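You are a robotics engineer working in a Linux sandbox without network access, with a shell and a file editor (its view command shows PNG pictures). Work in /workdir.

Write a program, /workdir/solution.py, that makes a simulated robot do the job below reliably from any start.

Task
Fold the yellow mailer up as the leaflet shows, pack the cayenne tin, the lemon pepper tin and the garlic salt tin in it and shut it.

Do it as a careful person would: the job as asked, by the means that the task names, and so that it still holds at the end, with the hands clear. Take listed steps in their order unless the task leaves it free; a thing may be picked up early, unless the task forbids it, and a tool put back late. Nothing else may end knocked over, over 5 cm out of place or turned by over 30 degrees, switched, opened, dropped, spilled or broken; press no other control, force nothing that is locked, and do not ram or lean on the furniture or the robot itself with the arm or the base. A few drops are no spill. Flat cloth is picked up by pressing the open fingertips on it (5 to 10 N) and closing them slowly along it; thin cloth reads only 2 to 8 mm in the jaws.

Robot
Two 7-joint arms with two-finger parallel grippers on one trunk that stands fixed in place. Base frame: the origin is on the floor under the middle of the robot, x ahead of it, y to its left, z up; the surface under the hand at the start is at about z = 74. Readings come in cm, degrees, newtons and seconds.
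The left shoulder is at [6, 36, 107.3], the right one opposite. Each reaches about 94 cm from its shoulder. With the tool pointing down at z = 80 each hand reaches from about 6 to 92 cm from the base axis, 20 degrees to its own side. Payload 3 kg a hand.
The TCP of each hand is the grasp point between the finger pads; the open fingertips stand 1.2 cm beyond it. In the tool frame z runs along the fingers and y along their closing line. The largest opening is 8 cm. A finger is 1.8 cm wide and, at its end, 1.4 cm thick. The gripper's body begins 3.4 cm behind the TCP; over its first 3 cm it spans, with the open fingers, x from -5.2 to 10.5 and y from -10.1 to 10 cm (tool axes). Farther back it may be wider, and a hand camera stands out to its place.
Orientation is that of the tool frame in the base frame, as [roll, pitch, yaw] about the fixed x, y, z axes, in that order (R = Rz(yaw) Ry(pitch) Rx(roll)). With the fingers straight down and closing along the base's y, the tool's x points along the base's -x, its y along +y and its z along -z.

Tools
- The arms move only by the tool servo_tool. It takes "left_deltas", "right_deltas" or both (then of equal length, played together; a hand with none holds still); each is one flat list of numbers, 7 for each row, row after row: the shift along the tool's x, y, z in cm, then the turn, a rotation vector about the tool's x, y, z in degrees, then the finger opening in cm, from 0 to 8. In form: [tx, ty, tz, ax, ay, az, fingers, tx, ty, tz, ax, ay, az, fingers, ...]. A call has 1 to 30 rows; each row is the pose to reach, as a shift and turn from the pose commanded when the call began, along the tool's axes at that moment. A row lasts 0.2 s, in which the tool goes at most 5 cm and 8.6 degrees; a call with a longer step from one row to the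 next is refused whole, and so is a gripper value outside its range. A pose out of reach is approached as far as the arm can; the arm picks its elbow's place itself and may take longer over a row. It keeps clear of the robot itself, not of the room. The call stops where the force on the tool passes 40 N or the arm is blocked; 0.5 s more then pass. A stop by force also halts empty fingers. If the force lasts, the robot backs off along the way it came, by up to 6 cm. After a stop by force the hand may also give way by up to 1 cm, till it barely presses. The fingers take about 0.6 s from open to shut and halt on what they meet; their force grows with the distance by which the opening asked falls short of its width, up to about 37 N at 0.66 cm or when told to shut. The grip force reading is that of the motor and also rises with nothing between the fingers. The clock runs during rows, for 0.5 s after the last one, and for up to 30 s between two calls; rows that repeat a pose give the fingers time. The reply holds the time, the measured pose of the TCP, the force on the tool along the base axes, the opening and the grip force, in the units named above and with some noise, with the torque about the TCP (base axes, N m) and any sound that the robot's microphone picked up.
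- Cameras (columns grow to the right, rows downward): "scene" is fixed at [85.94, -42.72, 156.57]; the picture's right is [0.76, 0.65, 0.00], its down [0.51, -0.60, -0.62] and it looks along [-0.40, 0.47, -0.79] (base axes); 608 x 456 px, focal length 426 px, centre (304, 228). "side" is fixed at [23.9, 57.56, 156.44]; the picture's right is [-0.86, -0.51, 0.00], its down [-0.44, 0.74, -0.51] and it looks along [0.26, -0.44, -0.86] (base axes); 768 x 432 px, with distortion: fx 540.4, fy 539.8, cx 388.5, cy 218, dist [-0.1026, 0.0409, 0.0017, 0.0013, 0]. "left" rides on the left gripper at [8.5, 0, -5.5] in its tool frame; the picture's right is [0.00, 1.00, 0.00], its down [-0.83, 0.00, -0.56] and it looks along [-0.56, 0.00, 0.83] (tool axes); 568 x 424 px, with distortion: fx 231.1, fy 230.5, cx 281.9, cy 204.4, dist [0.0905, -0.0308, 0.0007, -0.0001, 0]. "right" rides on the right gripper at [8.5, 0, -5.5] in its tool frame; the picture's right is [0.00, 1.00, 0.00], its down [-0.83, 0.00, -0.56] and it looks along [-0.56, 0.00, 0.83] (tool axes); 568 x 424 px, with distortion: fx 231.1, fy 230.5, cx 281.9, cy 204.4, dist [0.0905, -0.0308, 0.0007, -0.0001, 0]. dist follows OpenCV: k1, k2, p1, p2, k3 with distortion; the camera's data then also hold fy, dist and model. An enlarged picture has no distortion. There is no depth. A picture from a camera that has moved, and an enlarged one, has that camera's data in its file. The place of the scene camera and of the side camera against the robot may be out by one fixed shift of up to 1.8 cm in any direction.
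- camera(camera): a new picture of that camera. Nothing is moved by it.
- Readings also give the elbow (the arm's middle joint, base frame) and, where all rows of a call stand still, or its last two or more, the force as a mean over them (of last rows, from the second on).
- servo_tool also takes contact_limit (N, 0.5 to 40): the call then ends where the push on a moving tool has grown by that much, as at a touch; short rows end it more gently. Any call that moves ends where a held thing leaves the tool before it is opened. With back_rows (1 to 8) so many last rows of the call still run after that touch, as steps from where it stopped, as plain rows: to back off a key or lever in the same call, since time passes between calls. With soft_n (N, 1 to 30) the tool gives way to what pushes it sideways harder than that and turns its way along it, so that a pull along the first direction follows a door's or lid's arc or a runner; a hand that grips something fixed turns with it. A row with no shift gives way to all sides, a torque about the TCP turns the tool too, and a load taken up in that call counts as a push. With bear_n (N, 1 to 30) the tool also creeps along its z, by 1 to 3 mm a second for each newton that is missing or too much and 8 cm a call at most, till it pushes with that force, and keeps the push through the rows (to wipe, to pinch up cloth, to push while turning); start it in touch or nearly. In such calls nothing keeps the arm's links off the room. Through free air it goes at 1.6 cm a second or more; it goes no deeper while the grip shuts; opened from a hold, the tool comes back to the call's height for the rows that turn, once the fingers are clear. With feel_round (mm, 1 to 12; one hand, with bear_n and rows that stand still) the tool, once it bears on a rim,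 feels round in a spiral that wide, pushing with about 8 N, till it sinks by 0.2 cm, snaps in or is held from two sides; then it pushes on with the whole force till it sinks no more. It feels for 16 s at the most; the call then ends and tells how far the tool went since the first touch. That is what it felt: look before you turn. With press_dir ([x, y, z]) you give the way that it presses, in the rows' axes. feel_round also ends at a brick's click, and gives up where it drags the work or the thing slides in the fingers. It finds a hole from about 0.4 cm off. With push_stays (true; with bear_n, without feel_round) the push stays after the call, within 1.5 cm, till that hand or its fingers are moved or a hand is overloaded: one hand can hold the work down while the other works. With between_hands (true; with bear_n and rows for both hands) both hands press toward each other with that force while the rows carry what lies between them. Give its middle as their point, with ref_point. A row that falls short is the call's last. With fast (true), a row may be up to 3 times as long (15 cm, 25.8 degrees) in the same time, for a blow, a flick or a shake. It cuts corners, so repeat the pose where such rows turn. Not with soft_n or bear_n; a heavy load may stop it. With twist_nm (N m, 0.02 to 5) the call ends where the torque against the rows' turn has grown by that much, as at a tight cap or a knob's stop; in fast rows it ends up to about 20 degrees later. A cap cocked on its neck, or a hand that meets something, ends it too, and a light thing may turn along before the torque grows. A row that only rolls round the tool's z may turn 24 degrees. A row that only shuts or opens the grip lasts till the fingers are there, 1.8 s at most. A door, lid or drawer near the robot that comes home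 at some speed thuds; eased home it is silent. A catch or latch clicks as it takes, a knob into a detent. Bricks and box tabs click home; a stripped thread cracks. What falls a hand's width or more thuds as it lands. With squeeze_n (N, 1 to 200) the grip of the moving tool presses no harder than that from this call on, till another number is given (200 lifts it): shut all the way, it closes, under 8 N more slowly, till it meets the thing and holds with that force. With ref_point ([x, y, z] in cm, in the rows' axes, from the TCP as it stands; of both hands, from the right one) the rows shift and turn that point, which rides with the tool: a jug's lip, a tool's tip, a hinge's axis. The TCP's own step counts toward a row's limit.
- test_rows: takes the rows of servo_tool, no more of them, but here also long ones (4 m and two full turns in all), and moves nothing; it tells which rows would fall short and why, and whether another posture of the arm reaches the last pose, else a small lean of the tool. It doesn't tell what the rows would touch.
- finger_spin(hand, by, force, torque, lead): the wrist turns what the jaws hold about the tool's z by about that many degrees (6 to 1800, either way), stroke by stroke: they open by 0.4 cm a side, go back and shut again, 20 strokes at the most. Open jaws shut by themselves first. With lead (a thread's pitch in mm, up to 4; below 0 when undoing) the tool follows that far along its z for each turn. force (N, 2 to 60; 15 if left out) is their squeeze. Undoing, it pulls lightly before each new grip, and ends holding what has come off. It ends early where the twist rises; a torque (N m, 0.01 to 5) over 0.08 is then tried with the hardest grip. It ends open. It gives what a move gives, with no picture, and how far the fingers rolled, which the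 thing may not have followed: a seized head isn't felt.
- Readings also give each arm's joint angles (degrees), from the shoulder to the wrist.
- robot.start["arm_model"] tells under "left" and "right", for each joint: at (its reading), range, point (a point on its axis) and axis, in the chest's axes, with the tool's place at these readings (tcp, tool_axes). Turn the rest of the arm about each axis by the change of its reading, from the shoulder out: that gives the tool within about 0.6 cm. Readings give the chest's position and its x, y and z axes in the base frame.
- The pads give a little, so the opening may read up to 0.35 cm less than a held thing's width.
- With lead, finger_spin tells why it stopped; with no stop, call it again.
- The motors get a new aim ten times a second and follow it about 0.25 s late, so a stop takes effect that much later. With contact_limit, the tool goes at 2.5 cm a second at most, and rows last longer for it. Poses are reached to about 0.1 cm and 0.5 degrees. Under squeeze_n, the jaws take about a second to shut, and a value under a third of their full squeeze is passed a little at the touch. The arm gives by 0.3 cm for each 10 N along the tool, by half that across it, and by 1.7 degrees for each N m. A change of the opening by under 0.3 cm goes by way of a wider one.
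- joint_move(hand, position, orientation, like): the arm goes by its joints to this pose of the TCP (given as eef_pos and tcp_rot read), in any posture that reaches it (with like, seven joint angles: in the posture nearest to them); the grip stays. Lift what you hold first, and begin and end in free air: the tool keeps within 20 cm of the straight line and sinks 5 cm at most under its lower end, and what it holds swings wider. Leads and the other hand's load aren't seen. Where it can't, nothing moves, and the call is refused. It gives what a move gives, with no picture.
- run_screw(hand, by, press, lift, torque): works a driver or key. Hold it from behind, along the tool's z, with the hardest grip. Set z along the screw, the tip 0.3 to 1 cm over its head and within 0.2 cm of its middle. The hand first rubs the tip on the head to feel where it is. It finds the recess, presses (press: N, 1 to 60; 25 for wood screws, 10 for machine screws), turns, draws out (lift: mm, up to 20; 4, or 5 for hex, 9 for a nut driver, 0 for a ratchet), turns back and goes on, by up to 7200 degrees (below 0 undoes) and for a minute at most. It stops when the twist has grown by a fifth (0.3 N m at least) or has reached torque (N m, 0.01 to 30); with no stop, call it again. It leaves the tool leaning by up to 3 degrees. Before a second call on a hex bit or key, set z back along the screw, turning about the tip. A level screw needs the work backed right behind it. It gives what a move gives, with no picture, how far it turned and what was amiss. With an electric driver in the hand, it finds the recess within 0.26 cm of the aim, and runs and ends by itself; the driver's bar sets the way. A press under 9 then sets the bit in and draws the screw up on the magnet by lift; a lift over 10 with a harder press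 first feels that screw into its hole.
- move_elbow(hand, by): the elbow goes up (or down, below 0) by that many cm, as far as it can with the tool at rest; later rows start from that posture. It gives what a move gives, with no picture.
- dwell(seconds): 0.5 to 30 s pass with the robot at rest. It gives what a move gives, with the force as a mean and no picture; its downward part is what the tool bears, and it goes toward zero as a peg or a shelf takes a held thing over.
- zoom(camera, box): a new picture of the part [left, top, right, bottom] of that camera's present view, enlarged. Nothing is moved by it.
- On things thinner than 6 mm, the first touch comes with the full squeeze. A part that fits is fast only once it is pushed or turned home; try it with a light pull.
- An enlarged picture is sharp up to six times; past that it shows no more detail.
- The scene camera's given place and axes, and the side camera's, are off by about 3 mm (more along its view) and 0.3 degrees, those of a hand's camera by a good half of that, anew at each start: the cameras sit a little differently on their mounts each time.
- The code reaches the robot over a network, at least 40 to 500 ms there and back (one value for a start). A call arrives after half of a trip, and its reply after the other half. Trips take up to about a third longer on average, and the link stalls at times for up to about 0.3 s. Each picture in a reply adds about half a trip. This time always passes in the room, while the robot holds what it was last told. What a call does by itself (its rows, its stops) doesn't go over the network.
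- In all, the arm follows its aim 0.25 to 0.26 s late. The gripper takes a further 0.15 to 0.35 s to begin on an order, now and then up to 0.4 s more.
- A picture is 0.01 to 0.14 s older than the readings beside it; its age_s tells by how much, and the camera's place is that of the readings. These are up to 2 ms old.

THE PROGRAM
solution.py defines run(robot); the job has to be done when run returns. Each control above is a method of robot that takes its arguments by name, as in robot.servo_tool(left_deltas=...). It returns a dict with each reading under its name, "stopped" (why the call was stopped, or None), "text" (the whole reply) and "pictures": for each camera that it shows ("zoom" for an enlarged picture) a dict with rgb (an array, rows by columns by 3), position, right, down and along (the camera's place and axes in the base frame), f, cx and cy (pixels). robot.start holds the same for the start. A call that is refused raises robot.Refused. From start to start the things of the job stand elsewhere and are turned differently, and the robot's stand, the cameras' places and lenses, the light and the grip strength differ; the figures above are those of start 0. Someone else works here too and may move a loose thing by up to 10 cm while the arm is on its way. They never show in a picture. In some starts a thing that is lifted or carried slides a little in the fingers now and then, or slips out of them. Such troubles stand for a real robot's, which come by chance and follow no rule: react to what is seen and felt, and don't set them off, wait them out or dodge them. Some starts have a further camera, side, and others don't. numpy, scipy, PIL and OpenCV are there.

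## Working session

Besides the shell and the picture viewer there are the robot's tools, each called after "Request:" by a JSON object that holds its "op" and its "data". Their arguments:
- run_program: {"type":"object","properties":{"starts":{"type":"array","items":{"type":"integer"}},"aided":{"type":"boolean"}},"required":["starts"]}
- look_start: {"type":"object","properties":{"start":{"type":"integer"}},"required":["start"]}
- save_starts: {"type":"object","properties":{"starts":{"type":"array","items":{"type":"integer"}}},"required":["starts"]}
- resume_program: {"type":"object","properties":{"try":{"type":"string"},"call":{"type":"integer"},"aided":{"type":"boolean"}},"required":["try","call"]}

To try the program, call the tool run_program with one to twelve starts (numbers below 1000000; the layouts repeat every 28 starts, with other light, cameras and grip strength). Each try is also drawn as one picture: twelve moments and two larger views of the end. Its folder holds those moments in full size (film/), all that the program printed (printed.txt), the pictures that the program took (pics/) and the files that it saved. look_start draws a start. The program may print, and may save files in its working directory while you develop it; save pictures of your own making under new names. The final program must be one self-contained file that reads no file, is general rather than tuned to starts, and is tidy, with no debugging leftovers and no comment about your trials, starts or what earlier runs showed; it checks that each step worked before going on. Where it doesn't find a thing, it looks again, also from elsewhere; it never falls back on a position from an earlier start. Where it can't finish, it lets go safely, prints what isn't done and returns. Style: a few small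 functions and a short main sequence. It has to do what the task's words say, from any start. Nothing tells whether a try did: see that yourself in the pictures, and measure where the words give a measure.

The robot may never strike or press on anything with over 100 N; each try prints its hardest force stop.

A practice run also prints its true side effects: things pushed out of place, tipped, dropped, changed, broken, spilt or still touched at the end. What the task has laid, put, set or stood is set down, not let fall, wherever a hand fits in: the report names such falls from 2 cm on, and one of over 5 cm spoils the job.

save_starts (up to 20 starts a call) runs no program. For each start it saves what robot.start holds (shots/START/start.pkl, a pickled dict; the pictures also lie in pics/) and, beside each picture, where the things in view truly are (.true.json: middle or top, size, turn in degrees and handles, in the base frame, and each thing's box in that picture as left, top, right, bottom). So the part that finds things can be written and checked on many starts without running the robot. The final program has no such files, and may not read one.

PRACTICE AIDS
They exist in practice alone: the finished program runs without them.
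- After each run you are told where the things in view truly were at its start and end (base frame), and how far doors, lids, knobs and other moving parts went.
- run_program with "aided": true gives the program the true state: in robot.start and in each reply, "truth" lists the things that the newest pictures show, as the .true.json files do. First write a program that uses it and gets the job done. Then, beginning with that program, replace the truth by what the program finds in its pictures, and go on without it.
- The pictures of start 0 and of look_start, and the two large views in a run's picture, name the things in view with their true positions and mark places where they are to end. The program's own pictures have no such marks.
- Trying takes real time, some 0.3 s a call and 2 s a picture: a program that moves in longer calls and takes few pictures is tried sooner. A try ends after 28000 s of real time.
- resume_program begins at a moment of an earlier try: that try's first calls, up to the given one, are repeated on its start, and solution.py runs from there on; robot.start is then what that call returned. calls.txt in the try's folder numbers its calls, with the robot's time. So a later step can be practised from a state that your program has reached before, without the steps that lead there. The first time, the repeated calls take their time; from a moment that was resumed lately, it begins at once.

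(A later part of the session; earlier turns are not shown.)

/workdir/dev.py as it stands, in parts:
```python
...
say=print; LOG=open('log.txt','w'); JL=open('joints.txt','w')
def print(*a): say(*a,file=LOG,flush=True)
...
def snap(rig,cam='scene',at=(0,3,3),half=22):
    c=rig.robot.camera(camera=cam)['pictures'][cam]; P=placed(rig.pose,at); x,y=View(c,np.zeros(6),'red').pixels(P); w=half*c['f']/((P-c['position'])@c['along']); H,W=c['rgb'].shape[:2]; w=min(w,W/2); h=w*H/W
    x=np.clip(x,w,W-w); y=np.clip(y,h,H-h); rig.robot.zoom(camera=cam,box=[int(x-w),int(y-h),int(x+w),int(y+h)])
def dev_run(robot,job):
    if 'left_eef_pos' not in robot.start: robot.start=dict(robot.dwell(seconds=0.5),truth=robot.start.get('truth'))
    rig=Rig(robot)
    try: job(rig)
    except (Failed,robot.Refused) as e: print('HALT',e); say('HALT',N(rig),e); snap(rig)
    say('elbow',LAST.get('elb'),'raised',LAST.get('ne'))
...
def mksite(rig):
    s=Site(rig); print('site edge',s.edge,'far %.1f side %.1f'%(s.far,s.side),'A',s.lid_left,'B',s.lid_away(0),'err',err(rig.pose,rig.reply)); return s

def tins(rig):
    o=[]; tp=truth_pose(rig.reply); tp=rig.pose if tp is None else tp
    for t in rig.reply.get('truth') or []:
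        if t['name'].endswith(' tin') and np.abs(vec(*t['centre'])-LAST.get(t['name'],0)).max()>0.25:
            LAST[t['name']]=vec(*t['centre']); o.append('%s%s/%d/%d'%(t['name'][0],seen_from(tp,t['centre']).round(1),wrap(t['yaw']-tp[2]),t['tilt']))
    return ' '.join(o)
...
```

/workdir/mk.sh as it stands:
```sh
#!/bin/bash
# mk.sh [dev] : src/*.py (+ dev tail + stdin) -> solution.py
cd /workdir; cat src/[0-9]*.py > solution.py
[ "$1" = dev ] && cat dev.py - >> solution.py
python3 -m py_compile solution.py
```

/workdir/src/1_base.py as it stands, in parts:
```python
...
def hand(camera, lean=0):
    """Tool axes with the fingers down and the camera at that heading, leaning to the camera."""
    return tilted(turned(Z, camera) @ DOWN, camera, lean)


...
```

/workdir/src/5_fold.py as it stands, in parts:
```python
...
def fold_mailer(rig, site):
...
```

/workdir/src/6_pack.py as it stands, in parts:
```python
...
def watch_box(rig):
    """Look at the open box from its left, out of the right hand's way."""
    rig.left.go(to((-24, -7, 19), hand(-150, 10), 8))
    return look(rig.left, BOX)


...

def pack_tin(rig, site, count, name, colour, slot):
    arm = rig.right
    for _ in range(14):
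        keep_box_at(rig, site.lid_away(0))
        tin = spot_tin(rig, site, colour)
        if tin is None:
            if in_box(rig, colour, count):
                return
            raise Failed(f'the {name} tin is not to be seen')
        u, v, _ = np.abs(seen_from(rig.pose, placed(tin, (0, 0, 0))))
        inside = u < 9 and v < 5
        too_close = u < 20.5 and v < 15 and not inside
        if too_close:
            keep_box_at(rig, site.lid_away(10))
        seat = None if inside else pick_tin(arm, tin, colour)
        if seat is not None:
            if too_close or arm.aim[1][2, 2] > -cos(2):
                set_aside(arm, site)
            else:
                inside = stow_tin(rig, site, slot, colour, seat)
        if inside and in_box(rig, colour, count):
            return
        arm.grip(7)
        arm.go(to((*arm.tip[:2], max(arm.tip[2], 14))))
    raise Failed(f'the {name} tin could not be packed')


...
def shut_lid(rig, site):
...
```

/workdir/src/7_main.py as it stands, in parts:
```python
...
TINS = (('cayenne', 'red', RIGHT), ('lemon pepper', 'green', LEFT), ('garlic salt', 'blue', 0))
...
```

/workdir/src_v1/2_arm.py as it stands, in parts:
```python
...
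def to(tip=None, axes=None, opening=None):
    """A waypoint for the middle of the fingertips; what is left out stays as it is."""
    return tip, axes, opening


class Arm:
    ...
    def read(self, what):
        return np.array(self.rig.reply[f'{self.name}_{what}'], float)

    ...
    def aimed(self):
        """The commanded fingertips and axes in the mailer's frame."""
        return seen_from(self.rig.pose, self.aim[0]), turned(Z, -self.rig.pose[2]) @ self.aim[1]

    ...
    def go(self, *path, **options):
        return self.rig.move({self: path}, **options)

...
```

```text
truly, at the end (base frame, cm): yellow mailer middle [46.5, 20.9, 74.1], turned -89.0 degrees; cayenne tin middle [47.1, 15.9, 75.1], turned 179.0 degrees; yellow mailer inside top [46.9, 20.9, 74.3], turned -89.0 degrees; lemon pepper tin middle [47.1, 26.1, 75.1], turned -179.0 degrees; garlic salt tin middle [47.1, 20.9, 75.1], turned 179.0 degrees; yellow mailer right wall top middle [46.7, 11.4, 80.0], turned to 91.5 degrees (shut 90.0, open 0.0); yellow mailer left wall top middle [46.4, 30.5, 80.1], turned to 85.3 degrees (shut 90.0, open 0.0); yellow mailer right front ear middle [43.5, 11.4, 77.2], turned to 89.5 degrees (shut 90.0, open 0.0); yellow mailer right outer wall middle [46.7, 11.1, 77.1], turned to 89.5 degrees (shut 90.0, open 0.0); yellow mailer right lid wing middle [46.7, 12.3, 77.7], turned to 91.1 degrees (shut 90.0, open 0.0); yellow mailer left front ear middle [43.2, 30.4, 77.2], turned to 89.4 degrees (shut 90.0, open 0.0); yellow mailer right inner wall middle [46.6, 11.8, 77.2], turned to 87.8 degrees (shut 90.0, open 0.0); yellow mailer left outer wall middle [46.4, 30.8, 77.1], turned to 89.5 degrees (shut 90.0, open 0.0); yellow mailer right back ear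 middle [49.5, 11.5, 76.9], turned to 89.4 degrees (shut 90.0, open 0.0); small teal board middle [44.2, -15.3, 74.4], turned -142.0 degrees; yellow mailer left lid wing middle [46.5, 29.6, 77.7], turned to 89.7 degrees (shut 90.0, open 0.0)
truly, parts that move: yellow mailer back wall turns from 90 (shut) to 0 (open) degrees: -0 at the start, -0 to 145.1 on the way, 91.3 at the end; yellow mailer lid turns from 90 (shut) to 0 (open) degrees: -0 at the start, -57.6 to 91 on the way, 90.9 at the end; yellow mailer left back ear turns from 90 (shut) to 0 (open) degrees: 0 at the start, -24.1 to 144.2 on the way, 89.5 at the end; yellow mailer left lid wing turns from 90 (shut) to 0 (open) degrees: 0 at the start, 0 to 163.6 on the way, 89.7 at the end; yellow mailer right back ear turns from 90 (shut) to 0 (open) degrees: 0 at the start, -24.1 to 143.6 on the way, 89.4 at the end; yellow mailer right lid wing turns from 90 (shut) to 0 (open) degrees: 0 at the start, 0 to 172 on the way, 91.1 at the end; yellow mailer tuck flap turns from 90 (shut) to 0 (open) degrees: -0 at the start, -0.7 to 115.3 on the way, 88.5 at the end; yellow mailer left outer wall turns from 90 (shut) to 0 (open) degrees: -0 at the start, -0 to 90.4 on the way, 89.5 at the end
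The mailer is folded, packed and shut.

start 146: the program ran to its end; ended at 660 s after 364 calls; force stops 0; side effects: none; picture: runs/106_start146/film.png
truly, at the start (base frame, cm): yellow mailer middle [52.0, 25.0, 74.1], turned -64.0 degrees; cayenne tin middle [86.7, -9.2, 75.6], turned 148.0 degrees; yellow mailer inside top [52.3, 25.2, 74.3], turned -64.0 degrees; lemon pepper tin middle [81.8, -16.2, 75.6], turned 143.0 degrees; garlic salt tin middle [76.9, -23.1, 75.6], turned 149.0 degrees; yellow mailer front wall middle [44.7, 21.5, 74.1], turned to 0.0 degrees (shut 90.0, open 0.0); yellow mailer back wall middle [59.3, 28.6, 74.1], turned to -0.0 degrees (shut 90.0, open 0.0); yellow mailer right outer wall middle [57.5, 13.5, 74.1], turned to -0.0 degrees (shut 90.0, open 0.0); yellow mailer right front ear middle [49.9, 11.0, 74.1], turned to -0.0 degrees (shut 90.0, open 0.0); yellow mailer right back ear middle [64.2, 17.9, 74.1], turned to 0.0 degrees (shut 90.0, open 0.0); yellow mailer right wall top middle [59.0, 10.6, 74.1], turned to -0.0 degrees (shut 90.0, open 0.0); yellow mailer left outer wall middle [46.4, 36.6, 74.1], turned to -0.0 degrees (shut 90.0, open 0.0); yellow mailer left front ear middle [39.7, 32.2, 74.1], turned to -0.0 degrees (shut 90.0, open 0.0); yellow mailer left back ear middle [54.0, 39.1, 74.1], turned to 0.0 degrees (shut 90.0, open 0.0); yellow mailer right inner wall middle [60.4, 7.7, 74.1], turned to -0.0 degrees (shut 90.0, open 0.0); yellow mailer lid middle [66.4, 32.0, 74.1], turned to -0.0 degrees (shut 90.0, open 0.0)
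truly, at the end (base frame, cm): yellow mailer middle [49.8, 21.6, 74.1], turned -90.0 degrees; cayenne tin middle [50.3, 16.6, 75.1], turned -180.0 degrees; yellow mailer inside top [50.2, 21.6, 74.3], turned -90.0 degrees; lemon pepper tin middle [50.3, 26.6, 75.1], turned 177.0 degrees; garlic salt tin middle [50.4, 21.6, 75.1], turned 178.0 degrees; yellow mailer right wall top middle [49.8, 12.0, 80.0], turned to 93.7 degrees (shut 90.0, open 0.0); yellow mailer left wall top middle [49.8, 31.1, 80.1], turned to 84.8 degrees (shut 90.0, open 0.0); yellow mailer right front ear middle [46.6, 12.0, 77.2], turned to 89.4 degrees (shut 90.0, open 0.0); yellow mailer right outer wall middle [49.8, 11.7, 77.1], turned to 89.6 degrees (shut 90.0, open 0.0); yellow mailer right lid wing middle [49.9, 12.9, 77.7], turned to 90.7 degrees (shut 90.0, open 0.0); yellow mailer left front ear middle [46.6, 31.1, 77.2], turned to 89.4 degrees (shut 90.0, open 0.0); yellow mailer right inner wall middle [49.8, 12.4, 77.1], turned to 85.6 degrees (shut 90.0, open 0.0); yellow mailer left outer wall middle [49.8, 31.4, 77.1], turned to 89.5 degrees (shut 90.0, open 0.0); yellow mailer right back ear middle [52.6, 12.0, 76.9], turned to 89.5 degrees (shut 90.0, open 0.0); yellow mailer left inner wall middle [49.8, 30.7, 77.2], turned to 94.5 degrees (shut 90.0, open 0.0); yellow mailer left lid wing middle [49.9, 30.1, 77.7], turned to 93.1 degrees (shut 90.0, open 0.0)
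truly, parts that move: yellow mailer front wall turns from 90 (shut) to 0 (open) degrees: 0 at the start, 0 to 96.3 on the way, 84.7 at the end; yellow mailer back wall turns from 90 (shut) to 0 (open) degrees: -0 at the start, -0.1 to 143.2 on the way, 91.3 at the end; yellow mailer right outer wall turns from 90 (shut) to 0 (open) degrees: -0 at the start, -0 to 90.5 on the way, 89.6 at the end; yellow mailer right front ear turns from 90 (shut) to 0 (open) degrees: -0 at the start, -0 to 169.7 on the way, 89.4 at the end; yellow mailer right back ear turns from 90 (shut) to 0 (open) degrees: 0 at the start, -18.9 to 142.6 on the way, 89.5 at the end; yellow mailer right wall top turns from 90 (shut) to 0 (open) degrees: -0 at the start, -0 to 93.7 on the way, 93.7 at the end; yellow mailer left outer wall turns from 90 (shut) to 0 (open) degrees: -0 at the start, -0.1 to 90.3 on the way, 89.5 at the end; yellow mailer left front ear turns from 90 (shut) to 0 (open) degrees: -0 at the start, -0 to 163.1 on the way, 89.4 at the end
The mailer is folded, packed and shut.

start 147: the program ran to its end; ended at 718 s after 346 calls; force stops 1, the hardest at 40 N; side effects: none; picture: runs/106_start147/film.png
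truly, at the start (base frame, cm): yellow mailer middle [56.6, 24.3, 74.1], turned 163.0 degrees; cayenne tin middle [73.3, -22.4, 75.6], turned 61.0 degrees; yellow mailer inside top [56.5, 23.9, 74.3], turned 163.0 degrees; lemon pepper tin middle [66.2, -17.9, 75.6], turned 56.0 degrees; garlic salt tin middle [59.0, -13.3, 75.6], turned 62.0 degrees; small teal board middle [66.2, -17.9, 74.4], turned 58.0 degrees; yellow mailer right outer wall middle [44.4, 28.0, 74.1], turned to -0.0 degrees (shut 90.0, open 0.0); yellow mailer right back ear middle [43.1, 20.1, 74.1], turned to 0.0 degrees (shut 90.0, open 0.0); yellow mailer right wall top middle [41.3, 29.0, 74.1], turned to -0.0 degrees (shut 90.0, open 0.0); yellow mailer back wall middle [54.3, 16.5, 74.1], turned to -0.0 degrees (shut 90.0, open 0.0); yellow mailer right front ear middle [47.8, 35.3, 74.1], turned to -0.0 degrees (shut 90.0, open 0.0); yellow mailer right inner wall middle [38.2, 29.9, 74.1], turned to -0.0 degrees (shut 90.0, open 0.0); yellow mailer front wall middle [59.0, 32.0, 74.1], turned to 0.0 degrees (shut 90.0, open 0.0); yellow mailer right lid wing middle [41.6, 12.1, 74.1], turned to 0.0 degrees (shut 90.0, open 0.0); yellow mailer lid middle [51.9, 8.9, 74.1], turned to -0.0 degrees (shut 90.0, open 0.0); yellow mailer tuck flap middle [49.7, 1.7, 74.1], turned to -0.0 degrees (shut 90.0, open 0.0)
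truly, at the end (base frame, cm): yellow mailer middle [49.8, 21.2, 74.1], turned -90.0 degrees; cayenne tin middle [50.6, 16.0, 75.1], turned 0.0 degrees; yellow mailer inside top [50.2, 21.2, 74.3], turned -90.0 degrees; lemon pepper tin middle [50.3, 26.6, 75.1], turned 1.0 degrees; garlic salt tin middle [50.3, 21.3, 75.1], turned 0.0 degrees; yellow mailer right wall top middle [49.9, 11.7, 80.0], turned to 93.3 degrees (shut 90.0, open 0.0); yellow mailer left wall top middle [49.8, 30.8, 80.1], turned to 86.9 degrees (shut 90.0, open 0.0); yellow mailer right front ear middle [46.7, 11.7, 77.2], turned to 89.4 degrees (shut 90.0, open 0.0); yellow mailer right outer wall middle [49.9, 11.4, 77.1], turned to 89.6 degrees (shut 90.0, open 0.0); yellow mailer right lid wing middle [50.0, 12.6, 77.7], turned to 92.7 degrees (shut 90.0, open 0.0); yellow mailer right inner wall middle [49.9, 12.1, 77.1], turned to 86.0 degrees (shut 90.0, open 0.0); yellow mailer left front ear middle [46.6, 30.7, 77.2], turned to 89.4 degrees (shut 90.0, open 0.0); yellow mailer right back ear middle [52.7, 11.8, 76.9], turned to 89.5 degrees (shut 90.0, open 0.0); yellow mailer left outer wall middle [49.8, 31.1, 77.1], turned to 89.5 degrees (shut 90.0, open 0.0); yellow mailer left inner wall middle [49.8, 30.4, 77.2], turned to 92.4 degrees (shut 90.0, open 0.0); yellow mailer left lid wing middle [49.9, 29.8, 77.7], turned to 93.0 degrees (shut 90.0, open 0.0)
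truly, parts that move: yellow mailer right outer wall turns from 90 (shut) to 0 (open) degrees: -0 at the start, -0 to 90.6 on the way, 89.6 at the end; yellow mailer right back ear turns from 90 (shut) to 0 (open) degrees: 0 at the start, -24 to 147.2 on the way, 89.5 at the end; yellow mailer right wall top turns from 90 (shut) to 0 (open) degrees: -0 at the start, -0.3 to 93.3 on the way, 93.3 at the end; yellow mailer back wall turns from 90 (shut) to 0 (open) degrees: -0 at the start, -0.1 to 145 on the way, 91.3 at the end; yellow mailer right front ear turns from 90 (shut) to 0 (open) degrees: -0 at the start, -0 to 165.3 on the way, 89.4 at the end; yellow mailer right inner wall turns from 90 (shut) to 0 (open) degrees: -0 at the start, -0.5 to 110 on the way, 86 at the end; yellow mailer front wall turns from 90 (shut) to 0 (open) degrees: 0 at the start, 0 to 95.7 on the way, 84.6 at the end; yellow mailer right lid wing turns from 90 (shut) to 0 (open) degrees: 0 at the start, 0 to 172 on the way, 92.7 at the end
The mailer is folded, packed and shut.

start 148: the program ran to its end; ended at 672 s after 303 calls; force stops 0; side effects: none; picture: runs/106_start148/film.png
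truly, at the start (base frame, cm): yellow mailer middle [47.9, 16.0, 74.2], turned -79.0 degrees; cayenne tin middle [47.6, -27.7, 75.6], turned 11.0 degrees; yellow mailer inside top [48.3, 16.1, 74.3], turned -79.0 degrees; lemon pepper tin middle [46.5, -19.2, 75.7], turned 6.0 degrees; garlic salt tin middle [45.3, -10.8, 75.7], turned 12.0 degrees; small teal board middle [46.5, -19.2, 74.4], turned 8.0 degrees; yellow mailer left lid wing middle [61.6, 29.7, 74.2], turned to 0.0 degrees (shut 90.0, open 0.0); yellow mailer back wall middle [55.9, 17.6, 74.2], turned to -0.0 degrees (shut 90.0, open 0.0); yellow mailer lid middle [63.7, 19.1, 74.2], turned to -0.0 degrees (shut 90.0, open 0.0); yellow mailer left back ear middle [53.5, 29.1, 74.2], turned to 0.0 degrees (shut 90.0, open 0.0); yellow mailer tuck flap middle [71.1, 20.5, 74.2], turned to 0.0 degrees (shut 90.0, open 0.0); yellow mailer left outer wall middle [45.5, 28.6, 74.2], turned to -0.0 degrees (shut 90.0, open 0.0); yellow mailer left wall top middle [44.8, 31.8, 74.2], turned to -0.0 degrees (shut 90.0, open 0.0); yellow mailer right lid wing middle [65.8, 8.4, 74.2], turned to 0.0 degrees (shut 90.0, open 0.0); yellow mailer right inner wall middle [51.6, -2.9, 74.1], turned to -0.0 degrees (shut 90.0, open 0.0); yellow mailer right back ear middle [58.0, 6.0, 74.2], turned to -0.0 degrees (shut 90.0, open 0.0)
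truly, at the end (base frame, cm): yellow mailer middle [50.0, 21.6, 74.1], turned -90.0 degrees; yellow mailer inside top [50.4, 21.6, 74.3], turned -90.0 degrees; garlic salt tin middle [50.5, 21.6, 75.1], turned 0.0 degrees; yellow mailer right wall top middle [50.0, 12.1, 80.0], turned to 94.1 degrees (shut 90.0, open 0.0); yellow mailer left wall top middle [50.1, 31.2, 80.1], turned to 86.3 degrees (shut 90.0, open 0.0); yellow mailer right front ear middle [46.9, 12.1, 77.1], turned to 89.4 degrees (shut 90.0, open 0.0); yellow mailer right outer wall middle [50.0, 11.8, 77.1], turned to 89.5 degrees (shut 90.0, open 0.0); yellow mailer right lid wing middle [50.1, 13.0, 77.7], turned to 91.9 degrees (shut 90.0, open 0.0); yellow mailer left front ear middle [46.9, 31.2, 77.1], turned to 89.4 degrees (shut 90.0, open 0.0); yellow mailer right inner wall middle [50.0, 12.5, 77.1], turned to 85.2 degrees (shut 90.0, open 0.0); yellow mailer left outer wall middle [50.1, 31.5, 77.1], turned to 89.5 degrees (shut 90.0, open 0.0); yellow mailer right back ear middle [52.9, 12.1, 76.9], turned to 89.5 degrees (shut 90.0, open 0.0); yellow mailer left inner wall middle [50.1, 30.8, 77.2], turned to 92.9 degrees (shut 90.0, open 0.0); yellow mailer left lid wing middle [50.1, 30.2, 77.7], turned to 93.9 degrees (shut 90.0, open 0.0); yellow mailer left back ear middle [52.9, 31.2, 76.9], turned to 89.5 degrees (shut 90.0, open 0.0); small teal board middle [46.3, -19.2, 74.4], turned 8.0 degrees
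truly, parts that move: yellow mailer left lid wing turns from 90 (shut) to 0 (open) degrees: 0 at the start, 0 to 172 on the way, 93.9 at the end; yellow mailer back wall turns from 90 (shut) to 0 (open) degrees: -0 at the start, -0 to 144.2 on the way, 91.3 at the end; yellow mailer lid turns from 90 (shut) to 0 (open) degrees: -0 at the start, -56.7 to 90.7 on the way, 90.6 at the end; yellow mailer left back ear turns from 90 (shut) to 0 (open) degrees: 0 at the start, -21.8 to 144.2 on the way, 89.5 at the end; yellow mailer tuck flap turns from 90 (shut) to 0 (open) degrees: 0 at the start, -0.8 to 112.2 on the way, 88.8 at the end; yellow mailer left outer wall turns from 90 (shut) to 0 (open) degrees: -0 at the start, -0 to 90.5 on the way, 89.5 at the end; yellow mailer left wall top turns from 90 (shut) to 0 (open) degrees: -0 at the start, -0 to 89.1 on the way, 86.3 at the end; yellow mailer right lid wing turns from 90 (shut) to 0 (open) degrees: 0 at the start, 0 to 172 on the way, 91.9 at the end
The mailer is folded, packed and shut.

start 149: the program ran to its end; ended at 643 s after 318 calls; force stops 1, the hardest at 40 N; side effects: none; picture: runs/106_start149/film.png
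truly, at the start (base frame, cm): yellow mailer middle [51.6, 18.2, 74.1], turned 68.0 degrees; cayenne tin middle [57.6, -26.4, 75.6], turned 40.0 degrees; yellow mailer inside top [51.3, 18.4, 74.3], turned 68.0 degrees; lemon pepper tin middle [52.4, -19.7, 75.6], turned 35.0 degrees; garlic salt tin middle [47.3, -12.9, 75.6], turned 41.0 degrees; yellow mailer back wall middle [44.1, 21.3, 74.1], turned to -0.0 degrees (shut 90.0, open 0.0); small teal board middle [52.4, -19.7, 74.4], turned 37.0 degrees; yellow mailer right back ear middle [48.8, 32.1, 74.1], turned to 0.0 degrees (shut 90.0, open 0.0); yellow mailer lid middle [36.8, 24.3, 74.1], turned to -0.0 degrees (shut 90.0, open 0.0); yellow mailer right lid wing middle [40.9, 34.4, 74.1], turned to 0.0 degrees (shut 90.0, open 0.0); yellow mailer right outer wall middle [56.5, 30.1, 74.1], turned to -0.0 degrees (shut 90.0, open 0.0); yellow mailer right wall top middle [57.8, 33.1, 74.1], turned to -0.0 degrees (shut 90.0, open 0.0); yellow mailer left back ear middle [39.8, 10.4, 74.1], turned to 0.0 degrees (shut 90.0, open 0.0); yellow mailer front wall middle [59.1, 15.2, 74.1], turned to 0.0 degrees (shut 90.0, open 0.0); yellow mailer tuck flap middle [29.8, 27.2, 74.1], turned to -0.0 degrees (shut 90.0, open 0.0); yellow mailer left lid wing middle [32.7, 14.3, 74.1], turned to 0.0 degrees (shut 90.0, open 0.0)
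truly, at the end (base frame, cm): yellow mailer middle [48.5, 21.5, 74.1], turned -90.0 degrees; yellow mailer inside top [48.9, 21.5, 74.3], turned -90.0 degrees; lemon pepper tin middle [49.0, 26.3, 75.1], turned -2.0 degrees; garlic salt tin middle [49.0, 21.4, 76.8], turned 0.0 degrees; yellow mailer right wall top middle [48.5, 11.9, 80.0], turned to 93.7 degrees (shut 90.0, open 0.0); yellow mailer left wall top middle [48.5, 31.0, 80.1], turned to 83.8 degrees (shut 90.0, open 0.0); yellow mailer right front ear middle [45.3, 12.0, 77.2], turned to 89.4 degrees (shut 90.0, open 0.0); yellow mailer right outer wall middle [48.5, 11.6, 77.1], turned to 89.5 degrees (shut 90.0, open 0.0); yellow mailer left front ear middle [45.3, 31.0, 77.2], turned to 89.4 degrees (shut 90.0, open 0.0); yellow mailer right lid wing middle [48.6, 12.8, 77.7], turned to 92.2 degrees (shut 90.0, open 0.0); yellow mailer right inner wall middle [48.5, 12.3, 77.1], turned to 85.6 degrees (shut 90.0, open 0.0); yellow mailer left outer wall middle [48.5, 31.3, 77.1], turned to 89.6 degrees (shut 90.0, open 0.0); yellow mailer left inner wall middle [48.5, 30.6, 77.3], turned to 95.5 degrees (shut 90.0, open 0.0); yellow mailer right back ear middle [51.3, 11.9, 76.9], turned to 89.5 degrees (shut 90.0, open 0.0); yellow mailer left lid wing middle [48.6, 30.0, 77.7], turned to 93.5 degrees (shut 90.0, open 0.0); yellow mailer left back ear middle [51.3, 31.0, 76.9], turned to 89.5 degrees (shut 90.0, open 0.0)
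truly, parts that move: yellow mailer back wall turns from 90 (shut) to 0 (open) degrees: -0 at the start, -0 to 143.3 on the way, 91.3 at the end; yellow mailer right back ear turns from 90 (shut) to 0 (open) degrees: 0 at the start, -19.3 to 144.6 on the way, 89.5 at the end; yellow mailer lid turns from 90 (shut) to 0 (open) degrees: -0 at the start, -56.2 to 91.4 on the way, 91.3 at the end; yellow mailer right lid wing turns from 90 (shut) to 0 (open) degrees: 0 at the start, 0 to 172 on the way, 92.2 at the end; yellow mailer right outer wall turns from 90 (shut) to 0 (open) degrees: -0 at the start, -0 to 90.5 on the way, 89.5 at the end; yellow mailer right wall top turns from 90 (shut) to 0 (open) degrees: -0 at the start, -0 to 93.7 on the way, 93.7 at the end; yellow mailer left back ear turns from 90 (shut) to 0 (open) degrees: 0 at the start, -19.3 to 145 on the way, 89.5 at the end; yellow mailer front wall turns from 90 (shut) to 0 (open) degrees: 0 at the start, 0 to 96.4 on the way, 84.7 at the end
The mailer is folded, packed and shut.

start 150: the program ran to its end; ended at 644 s after 328 calls; force stops 1, the hardest at 40 N; side effects: none; picture: runs/106_start150/film.png
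truly, at the start (base frame, cm): yellow mailer middle [48.5, 20.6, 74.1], turned -105.0 degrees; cayenne tin middle [71.1, -7.5, 75.6], turned 161.0 degrees; yellow mailer inside top [48.9, 20.5, 74.3], turned -105.0 degrees; lemon pepper tin middle [67.9, -15.4, 75.6], turned 156.0 degrees; garlic salt tin middle [64.6, -23.2, 75.6], turned 162.0 degrees; small teal board middle [67.9, -15.4, 74.4], turned 158.0 degrees; yellow mailer front wall middle [40.7, 22.6, 74.1], turned to 0.0 degrees (shut 90.0, open 0.0); yellow mailer back wall middle [56.3, 18.5, 74.1], turned to -0.0 degrees (shut 90.0, open 0.0); yellow mailer left outer wall middle [51.8, 33.0, 74.1], turned to -0.0 degrees (shut 90.0, open 0.0); yellow mailer left front ear middle [43.8, 34.0, 74.1], turned to -0.0 degrees (shut 90.0, open 0.0); yellow mailer right outer wall middle [45.2, 8.2, 74.1], turned to -0.0 degrees (shut 90.0, open 0.0); yellow mailer right front ear middle [37.8, 11.2, 74.1], turned to -0.0 degrees (shut 90.0, open 0.0); yellow mailer left back ear middle [59.2, 29.9, 74.1], turned to 0.0 degrees (shut 90.0, open 0.0); yellow mailer right back ear middle [53.2, 7.2, 74.1], turned to 0.0 degrees (shut 90.0, open 0.0); yellow mailer left wall top middle [52.6, 36.1, 74.1], turned to -0.0 degrees (shut 90.0, open 0.0); yellow mailer right wall top middle [44.4, 5.0, 74.1], turned to -0.0 degrees (shut 90.0, open 0.0)
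truly, at the end (base frame, cm): yellow mailer middle [50.0, 21.9, 74.1], turned -90.0 degrees; cayenne tin middle [50.2, 16.5, 75.1], turned 179.0 degrees; yellow mailer inside top [50.4, 21.9, 74.3], turned -90.0 degrees; lemon pepper tin middle [50.5, 26.9, 75.1], turned 180.0 degrees; garlic salt tin middle [50.6, 21.9, 75.1], turned 179.0 degrees; yellow mailer right wall top middle [49.9, 12.3, 80.0], turned to 93.1 degrees (shut 90.0, open 0.0); yellow mailer left wall top middle [50.0, 31.4, 80.1], turned to 84.5 degrees (shut 90.0, open 0.0); yellow mailer right front ear middle [46.7, 12.4, 77.2], turned to 89.4 degrees (shut 90.0, open 0.0); yellow mailer right outer wall middle [49.9, 12.0, 77.1], turned to 89.5 degrees (shut 90.0, open 0.0); yellow mailer right lid wing middle [50.0, 13.2, 77.7], turned to 91.4 degrees (shut 90.0, open 0.0); yellow mailer right inner wall middle [49.9, 12.7, 77.1], turned to 86.2 degrees (shut 90.0, open 0.0); yellow mailer left front ear middle [46.8, 31.4, 77.2], turned to 89.4 degrees (shut 90.0, open 0.0); yellow mailer right back ear middle [52.7, 12.3, 76.9], turned to 89.5 degrees (shut 90.0, open 0.0); yellow mailer left outer wall middle [50.0, 31.7, 77.1], turned to 89.5 degrees (shut 90.0, open 0.0); yellow mailer left inner wall middle [50.0, 31.0, 77.2], turned to 94.7 degrees (shut 90.0, open 0.0); yellow mailer left lid wing middle [50.1, 30.5, 77.7], turned to 91.3 degrees (shut 90.0, open 0.0)
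truly, parts that move: yellow mailer front wall turns from 90 (shut) to 0 (open) degrees: 0 at the start, 0 to 95.5 on the way, 84.5 at the end; yellow mailer back wall turns from 90 (shut) to 0 (open) degrees: -0 at the start, -0 to 143.9 on the way, 91.3 at the end; yellow mailer left outer wall turns from 90 (shut) to 0 (open) degrees: -0 at the start, -0 to 90.3 on the way, 89.5 at the end; yellow mailer left front ear turns from 90 (shut) to 0 (open) degrees: -0 at the start, -0 to 166.6 on the way, 89.4 at the end; yellow mailer right outer wall turns from 90 (shut) to 0 (open) degrees: -0 at the start, -0 to 90.6 on the way, 89.5 at the end; yellow mailer right front ear turns from 90 (shut) to 0 (open) degrees: -0 at the start, -0 to 170.3 on the way, 89.4 at the end; yellow mailer left back ear turns from 90 (shut) to 0 (open) degrees: 0 at the start, -20.7 to 143.4 on the way, 89.5 at the end; yellow mailer right back ear turns from 90 (shut) to 0 (open) degrees: 0 at the start, -20.7 to 146 on the way, 89.5 at the end
The mailer is folded, packed and shut.

start 151: the program ran to its end; ended at 632 s after 318 calls; force stops 0; side effects: none; picture: runs/106_start151/film.png
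truly, at the start (base frame, cm): yellow mailer middle [51.6, 11.5, 74.1], turned -37.0 degrees; cayenne tin middle [66.5, -32.8, 75.6], turned 1.0 degrees; yellow mailer inside top [51.8, 11.8, 74.3], turned -37.0 degrees; lemon pepper tin middle [66.8, -24.3, 75.6], turned -4.0 degrees; garlic salt tin middle [67.1, -15.8, 75.6], turned 2.0 degrees; small teal board middle [66.8, -24.3, 74.4], turned -2.0 degrees; yellow mailer right back ear middle [65.8, 10.7, 74.1], turned to 0.0 degrees (shut 90.0, open 0.0); yellow mailer right lid wing middle [70.0, 17.7, 74.1], turned to 0.0 degrees (shut 90.0, open 0.0); yellow mailer back wall middle [56.5, 18.0, 74.1], turned to -0.0 degrees (shut 90.0, open 0.0); yellow mailer leaflet middle [85.1, 23.6, 87.3], turned -82.0 degrees; yellow mailer lid middle [61.3, 24.3, 74.1], turned to -0.0 degrees (shut 90.0, open 0.0); yellow mailer right outer wall middle [61.8, 3.8, 74.1], turned to -0.0 degrees (shut 90.0, open 0.0); yellow mailer right wall top middle [64.4, 1.8, 74.1], turned to -0.0 degrees (shut 90.0, open 0.0); yellow mailer tuck flap middle [65.9, 30.3, 74.1], turned to -0.0 degrees (shut 90.0, open 0.0); yellow mailer right inner wall middle [66.9, -0.2, 74.1], turned to -0.0 degrees (shut 90.0, open 0.0); yellow mailer left lid wing middle [52.7, 30.9, 74.1], turned to 0.0 degrees (shut 90.0, open 0.0)
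truly, at the end (base frame, cm): yellow mailer middle [50.1, 22.3, 74.1], turned -90.0 degrees; cayenne tin middle [50.7, 16.8, 75.1], turned 0.0 degrees; yellow mailer inside top [50.5, 22.3, 74.3], turned -90.0 degrees; lemon pepper tin middle [50.5, 27.3, 75.1], turned -1.0 degrees; garlic salt tin middle [50.7, 22.3, 75.1], turned 0.0 degrees; yellow mailer right wall top middle [50.1, 12.8, 80.0], turned to 93.1 degrees (shut 90.0, open 0.0); yellow mailer left wall top middle [50.0, 31.8, 80.1], turned to 86.6 degrees (shut 90.0, open 0.0); yellow mailer right front ear middle [46.9, 12.8, 77.2], turned to 89.4 degrees (shut 90.0, open 0.0); yellow mailer right outer wall middle [50.1, 12.4, 77.1], turned to 89.6 degrees (shut 90.0, open 0.0); yellow mailer left front ear middle [46.9, 31.8, 77.2], turned to 89.4 degrees (shut 90.0, open 0.0); yellow mailer right lid wing middle [50.2, 13.7, 77.7], turned to 92.8 degrees (shut 90.0, open 0.0); yellow mailer right inner wall middle [50.1, 13.2, 77.1], turned to 86.2 degrees (shut 90.0, open 0.0); yellow mailer left outer wall middle [50.0, 32.1, 77.1], turned to 89.5 degrees (shut 90.0, open 0.0); yellow mailer left inner wall middle [50.0, 31.4, 77.2], turned to 92.7 degrees (shut 90.0, open 0.0); yellow mailer right back ear middle [52.9, 12.8, 76.9], turned to 89.5 degrees (shut 90.0, open 0.0); yellow mailer left lid wing middle [50.1, 30.9, 77.7], turned to 93.3 degrees (shut 90.0, open 0.0)
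truly, parts that move: yellow mailer right back ear turns from 90 (shut) to 0 (open) degrees: 0 at the start, -23.8 to 143.3 on the way, 89.5 at the end; yellow mailer right lid wing turns from 90 (shut) to 0 (open) degrees: 0 at the start, 0 to 172 on the way, 92.8 at the end; yellow mailer back wall turns from 90 (shut) to 0 (open) degrees: -0 at the start, -0 to 145 on the way, 91.3 at the end; yellow mailer lid turns from 90 (shut) to 0 (open) degrees: -0 at the start, -57.1 to 91.4 on the way, 91.2 at the end; yellow mailer right outer wall turns from 90 (shut) to 0 (open) degrees: -0 at the start, -0 to 90.5 on the way, 89.6 at the end; yellow mailer right wall top turns from 90 (shut) to 0 (open) degrees: -0 at the start, -0 to 93.4 on the way, 93.1 at the end; yellow mailer tuck flap turns from 90 (shut) to 0 (open) degrees: -0 at the start, -0.6 to 116.6 on the way, 88.2 at the end; yellow mailer right inner wall turns from 90 (shut) to 0 (open) degrees: -0 at the start, -0 to 110 on the way, 86.2 at the end
The mailer is folded, packed and shut.
```

```bash
cd /workdir; cat mont.py; R=""; L=""; for s in $(seq 140 151); do R="$R $(ls runs/106_start$s/pics/*_right.png | tail -1)"; L="$L $(ls runs/106_start$s/pics/*_left.png | tail -1)"; done; python3 mont.py m_r.png 4 0.6 $R; python3 mont.py m_l.png 4 0.5 $L; cat full3.txt; cat dev.py
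```

```text
import sys
from PIL import Image, ImageDraw
out=sys.argv[1]; cols=int(sys.argv[2]); sc=float(sys.argv[3]); fs=sys.argv[4:]
ims=[Image.open(f).convert('RGB') for f in fs]
w=int(max(i.size[0] for i in ims)*sc); h=int(max(i.size[1] for i in ims)*sc)
rows=(len(ims)+cols-1)//cols
im=Image.new('RGB',(w*cols,h*rows))
for j,i in enumerate(ims):
    i=i.resize((int(i.size[0]*sc),int(i.size[1]*sc)),Image.LANCZOS)
    ImageDraw.Draw(i).text((3,3),fs[j].split('/')[-1],fill=(255,0,255))
    im.paste(i,((j%cols)*w,(j//cols)*h))
im.save(out,quality=90)
seat0=seat_of
def seat_of(arm,colour):
    r=seat0(arm,colour); w=where()[0]; t=[t for t in LAST['r'].get('truth') or [] if t['name'][0]=={'red':'c','green':'l','blue':'g'}[colour] and t['name'].endswith(' tin')]
    tip,axes=arm.measured(); rel=np.round((vec(*t[0]['centre'])-tip)@axes,2) if t else None
    import inspect; w=inspect.stack()[1].function
    print(f'[{N(arm.rig)}] SEAT',w,colour,rel,t[0]['tilt'] if t else '','' if w=='pick_tin' else 'diff %.2f'%np.abs(r-LAST['seat']).mean()); LAST['seat']=r; return r
def job(rig):
    VERB.update(['latch_hem','lower_tin'])
    site=mksite(rig); fold_mailer(rig,site)
    for n,t in enumerate(TINS,1): pack_tin(rig,site,n,*t)
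    shut_lid(rig,site); snap(rig); say('DONE',rig.reply['time'])
def run(robot): dev_run(robot,job)

# ======== dev
import sys, pickle, traceback
np.set_printoptions(suppress=True,precision=2,linewidth=200)
say=print; LOG=open('log.txt','w'); JL=open('joints.txt','w')
def print(*a): say(*a,file=LOG,flush=True)
def jlog(rig,tag):
    r=rig.reply; f=lambda v:' '.join('%4d'%round(x) for x in v)
    say('%3d %-16s L'%(N(rig),tag[:16]),f(r['left_joint angles']),' R',f(r['right_joint angles']),' E',f(r['right_elbow']),file=JL,flush=True)
SHOWN={}; VERB=set(); LAST={}; CALL0=[0]
def truth_pose(r):
    th={t['name'].replace('yellow mailer','').strip():t for t in r.get('truth') or []}
    if '' not in th: return None
    loc={'front wall':(0,-5.15),'back wall':(0,5.15),'left outer wall':(-9.82,0),'right outer wall':(9.82,0)}
    a=[(0,0)];q=[th['']['centre'][:2]]
    for n,p in loc.items():
        if n in th: a.append(p); q.append(th[n]['pivot'][:2])
    for s,sg in (('left',-1),('right',1)):
        if s+' wall top' in th and s+' outer wall' in th and abs(th[s+' outer wall']['now'])<3: a.append((15.74*sg,0)); q.append(th[s+' wall top']['pivot'][:2])
    if len(a)<2: return vec(*q[0],th['']['yaw'])
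    a=np.array(a,float)@[1,1j]; q=np.array(q)@[1,1j]; e=np.sum((q-q.mean())*np.conj(a-a.mean())); e/=abs(e); o=q.mean()-e*a.mean()
    return vec(o.real,o.imag,np.degrees(np.angle(e)))
def angles(r,tol=2.5):
    o=[]
    for t in r.get('truth') or []:
        if 'now' in t:
            k=''.join(w[0] for w in t['name'].split()[2:])+('' if 'wing' not in t['name'] else 'g')
            if abs(SHOWN.get(k,0)-t['now'])>tol: o.append('%s=%d'%(k,round(t['now']))); SHOWN[k]=t['now']
        elif t['name']=='yellow mailer' and t['tilt']>2: o.append('tilt%d'%t['tilt'])
    return ' '.join(sorted(o))
def where():
    st=[f for f in traceback.extract_stack() if f.filename==__file__ or 'solution' in f.filename]
    st=[f for f in st if f.name not in ('where','_view','_move','move','go','play','_play','shift','grip','back_out','press','run','job','_look','look','<lambda>','w','attempt','<listcomp>')]
    return (st[-1].name,st[-1].lineno) if st else ('job',0)
def N(rig): return rig.robot._n-1+CALL0[0]
def state(rig,arms):
    o=[]
    for a in arms:
        d=a.tip-a.aimed[0]
        o.append(a.name[0].upper()+str(np.round(a.tip,2))+(f' d{d}' if np.abs(d).max()>0.25 else '')+(f' F{np.round(a.force,1)}' if np.abs(a.force).max()>2 else '')+(f' g{a.width}' if abs(a.width-a.aim[2])>0.1 else ''))
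    t=truth_pose(rig.reply)
    if t is not None and apart(t,LAST.get('t',t*0))>0.35: LAST['t']=t; o.append('M%s'%np.round(t,1))
    return ' '.join(o)+' '+angles(rig.reply)
play0=Rig.play
def _play(rig,rows,wary,options):
    r=play0(rig,rows,wary,options); w=where()
    extra=[l[:170] for l in rig.reply['text'].split('\n') if not l.startswith(('left_','right_','chest','time','stops so','hardest press')) and 'joints allow' not in l and l.strip()]
    jlog(rig,w[0]); LAST['elb']=min(LAST.get('elb',(0,)),(rig.reply['right_elbow'][1],w[0]))
    if rig.reply['right_elbow'][1]<-39: extra.append('ELB%s %s'%(np.round(rig.reply['right_elbow']),np.round(rig.reply['right_joint angles']).astype(int)))
    if extra or w[0] in VERB or 'all' in VERB: print(f'[{N(rig)}] {w[0]}:{w[1]}',state(rig,rows),*extra,*([np.round(a.read('joint angles')).astype(int) for a in rows] if r[0] and 'reach' in r[0] else []))
    return r
Rig.play=_play
view0=Arm.view
def _view(arm,colour='yellow'):
    rb=arm.rig.robot
    class Spy:
        def camera(s,**k): LAST['r']=rb.camera(**k); return LAST['r']
    arm.rig.robot=Spy(); v=view0(arm,colour); arm.rig.robot=rb; r=LAST['r']
    if r.get('truth') is not None:
        pickle.dump(dict(picture=v.picture,fix=arm.fix,truth=r['truth'],tp=truth_pose(r),guess=arm.rig.pose,where=where(),hidden=v.hidden,colour=colour,tip=arm.measured()),open('v%03d_%s.pkl'%(N(arm.rig),where()[0]),'wb'))
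    return v
Arm.view=_view
def err(pose,r=None):
    t=truth_pose(r or LAST['r'])
    if t is None or pose is None: return pose
    return np.r_[seen_from(t,placed(pose,(0,0,0)))[:2],wrap(pose[2]-t[2])]
look0=look; CHEAT=[False]
def _look(arm,model,*a,**k):
    w=where(); rig=arm.rig; before=rig.pose
    if CHEAT[0]:
        v=arm.view(); p=locate(v,model,rig.pose); t=truth_pose(LAST['r'])
        if t is None: t=rig.pose
        print(f'[{N(rig)}] {w[0]} look{arm.name[0]} (cheat) err',err(p),round(refine(v,model,t)[1]),angles(LAST['r'])); rig.pose=t; return apart(t,before)
    m=look0(arm,model,*a,**k); print(f'[{N(rig)}] {w[0]} look{arm.name[0]} moved {m:.2f} err',err(rig.pose),angles(LAST['r'])); return m
look=_look
def traced(name):
    f=globals()[name]
    def w(*a,**k):
        rig=a[0] if isinstance(a[0],Rig) else a[0].rig
        try: r=f(*a,**k)
        except Failed as e: print(f'[{N(rig)}] {name} FAILED {e}',angles(rig.reply)); raise
        print(f"[{N(rig)}] {name} t={rig.reply['time']:.0f}",'' if r is None else r if np.size(r)<9 else 'seat',angles(rig.reply),tins(rig) if 'tin' in name else ''); return r
    globals()[name]=w
def snap(rig,cam='scene',at=(0,3,3),half=22):
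    c=rig.robot.camera(camera=cam)['pictures'][cam]; P=placed(rig.pose,at); x,y=View(c,np.zeros(6),'red').pixels(P); w=half*c['f']/((P-c['position'])@c['along']); H,W=c['rgb'].shape[:2]; w=min(w,W/2); h=w*H/W
    x=np.clip(x,w,W-w); y=np.clip(y,h,H-h); rig.robot.zoom(camera=cam,box=[int(x-w),int(y-h),int(x+w),int(y+h)])
def dev_run(robot,job):
    if 'left_eef_pos' not in robot.start: robot.start=dict(robot.dwell(seconds=0.5),truth=robot.start.get('truth'))
    rig=Rig(robot)
    try: job(rig)
    except (Failed,robot.Refused) as e: print('HALT',e); say('HALT',N(rig),e); snap(rig)
    say('elbow',LAST.get('elb'),'raised',LAST.get('ne'))
for n in 'slide_blank calibrate curl_lid crease_back fold_front_wall take_hold fold_ears stand_back_wall raise_side roll_hem latch_hem fold_wing fold_tuck set_aside spot_tin pick_tin stow_tin in_box hold_down swing_lid tuck_in is_shut'.split(): traced(n)
def mksite(rig):
    s=Site(rig); print('site edge',s.edge,'far %.1f side %.1f'%(s.far,s.side),'A',s.lid_left,'B',s.lid_away(0),'err',err(rig.pose,rig.reply)); return s

def tins(rig):
    o=[]; tp=truth_pose(rig.reply); tp=rig.pose if tp is None else tp
    for t in rig.reply.get('truth') or []:
        if t['name'].endswith(' tin') and np.abs(vec(*t['centre'])-LAST.get(t['name'],0)).max()>0.25:
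            LAST[t['name']]=vec(*t['centre']); o.append('%s%s/%d/%d'%(t['name'][0],seen_from(tp,t['centre']).round(1),wrap(t['yaw']-tp[2]),t['tilt']))
    return ' '.join(o)
me0=Arm.mind_elbow
def _me(a):
    r=a.rig.reply; me0(a)
    if r is not a.rig.reply: LAST['ne']=LAST.get('ne',0)+1; jlog(a.rig,'RAISE')
Arm.mind_elbow=_me
def resumed(rig,call,fixL=None,fixR=None,edge=34,far=78,side=22):
    CALL0[0]=call; t=truth_pose(rig.robot.start)
    if t is None: t=truth_pose(rig.robot.camera(camera='scene'))
    rig.pose=t
    if fixL is not None: rig.left.fix=vec(*fixL); rig.right.fix=vec(*fixR)
    s=Site.__new__(Site); s.edge,s.far,s.side=edge,far,side; return s
```

View /workdir/m_r.png

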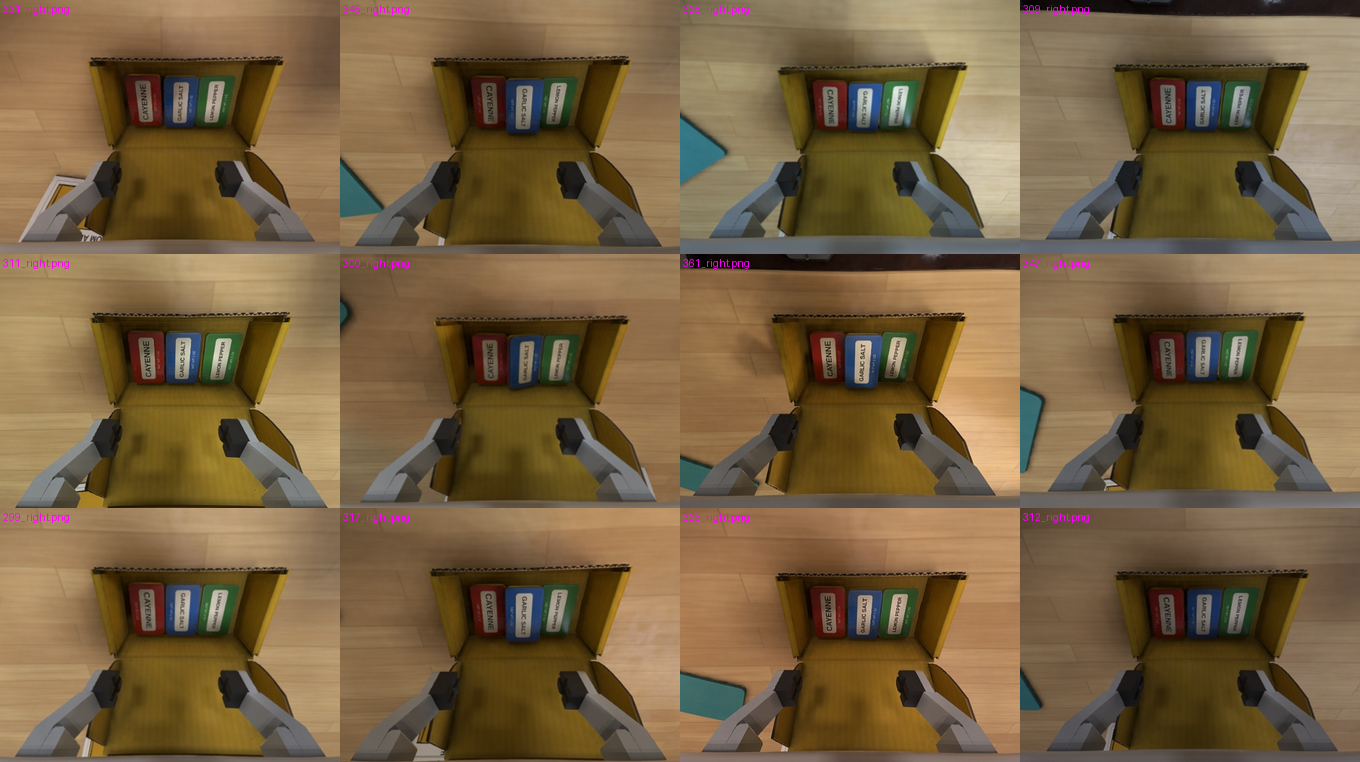

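View /workdir/m_l.png

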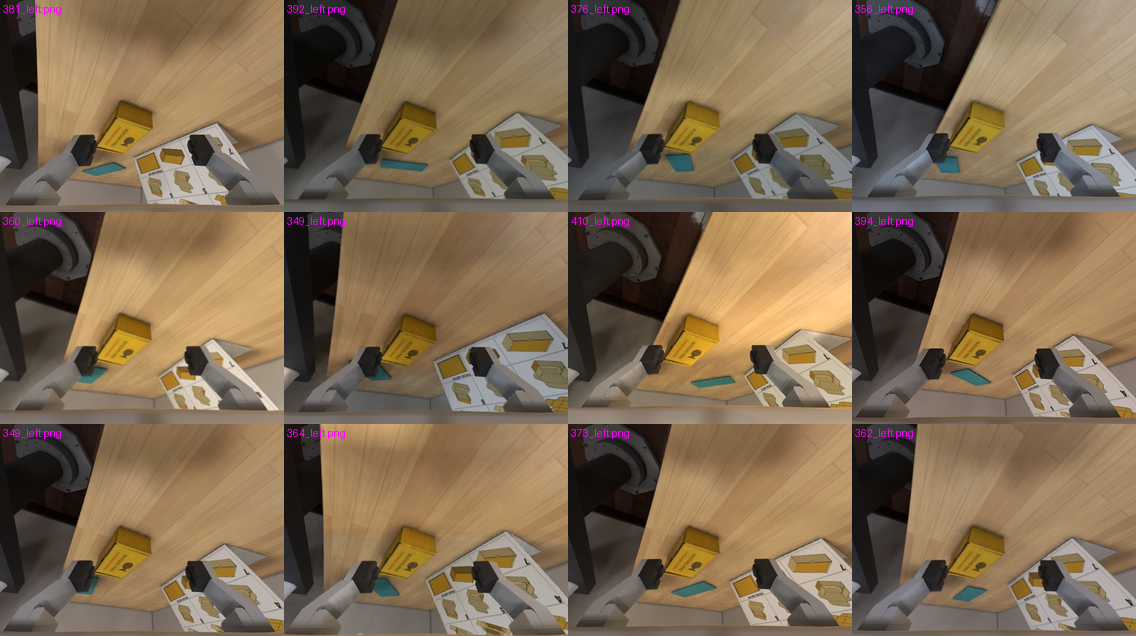

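```bash
cd /workdir; cp -r src src_v2; python3 - <<'E'
p='src/6_pack.py'; s=open(p).read()
s=s.replace('''def pack_tin(rig, site, count, name, colour, slot):
    arm = rig.right
    for _ in range(14):
''','''def make_room(rig):
    """Open the fingers between the two tins in the box, which slides them towards its side walls."""
    arm = rig.right
    watch_box(rig)
    arm.go(to((0, 0.4, 9), hand(-90), 0), hold=2)
    if watch_box(rig) < 1:
        arm.go(to((0, 0.4, 1.55)), step=0.4, contact_limit=6)
        arm.go(*[to(opening=opening) for opening in np.linspace(1, 4.2, 9)], hold=3)
    arm.go(to((*arm.aimed[0][:2], 14)))


def pack_tin(rig, site, count, name, colour, slot):
    arm = rig.right
    if not slot:
        make_room(rig)
    for _ in range(14):
''')
open(p,'w').write(s)
E
cat > full4.txt <<'E'
mr0=make_room
def make_room(rig):
    snap(rig); print('BEFORE',tins(rig)); mr0(rig); print('AFTER',tins(rig),rig.reply['time'])
def job(rig):
    VERB.update(['make_room','lower_tin'])
    site=mksite(rig); fold_mailer(rig,site)
    for n,t in enumerate(TINS,1): pack_tin(rig,site,n,*t)
    shut_lid(rig,site); snap(rig); say('DONE',rig.reply['time'])
def run(robot): dev_run(robot,job)
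E
./mk.sh dev < full4.txt
```

```text
(no output)
```

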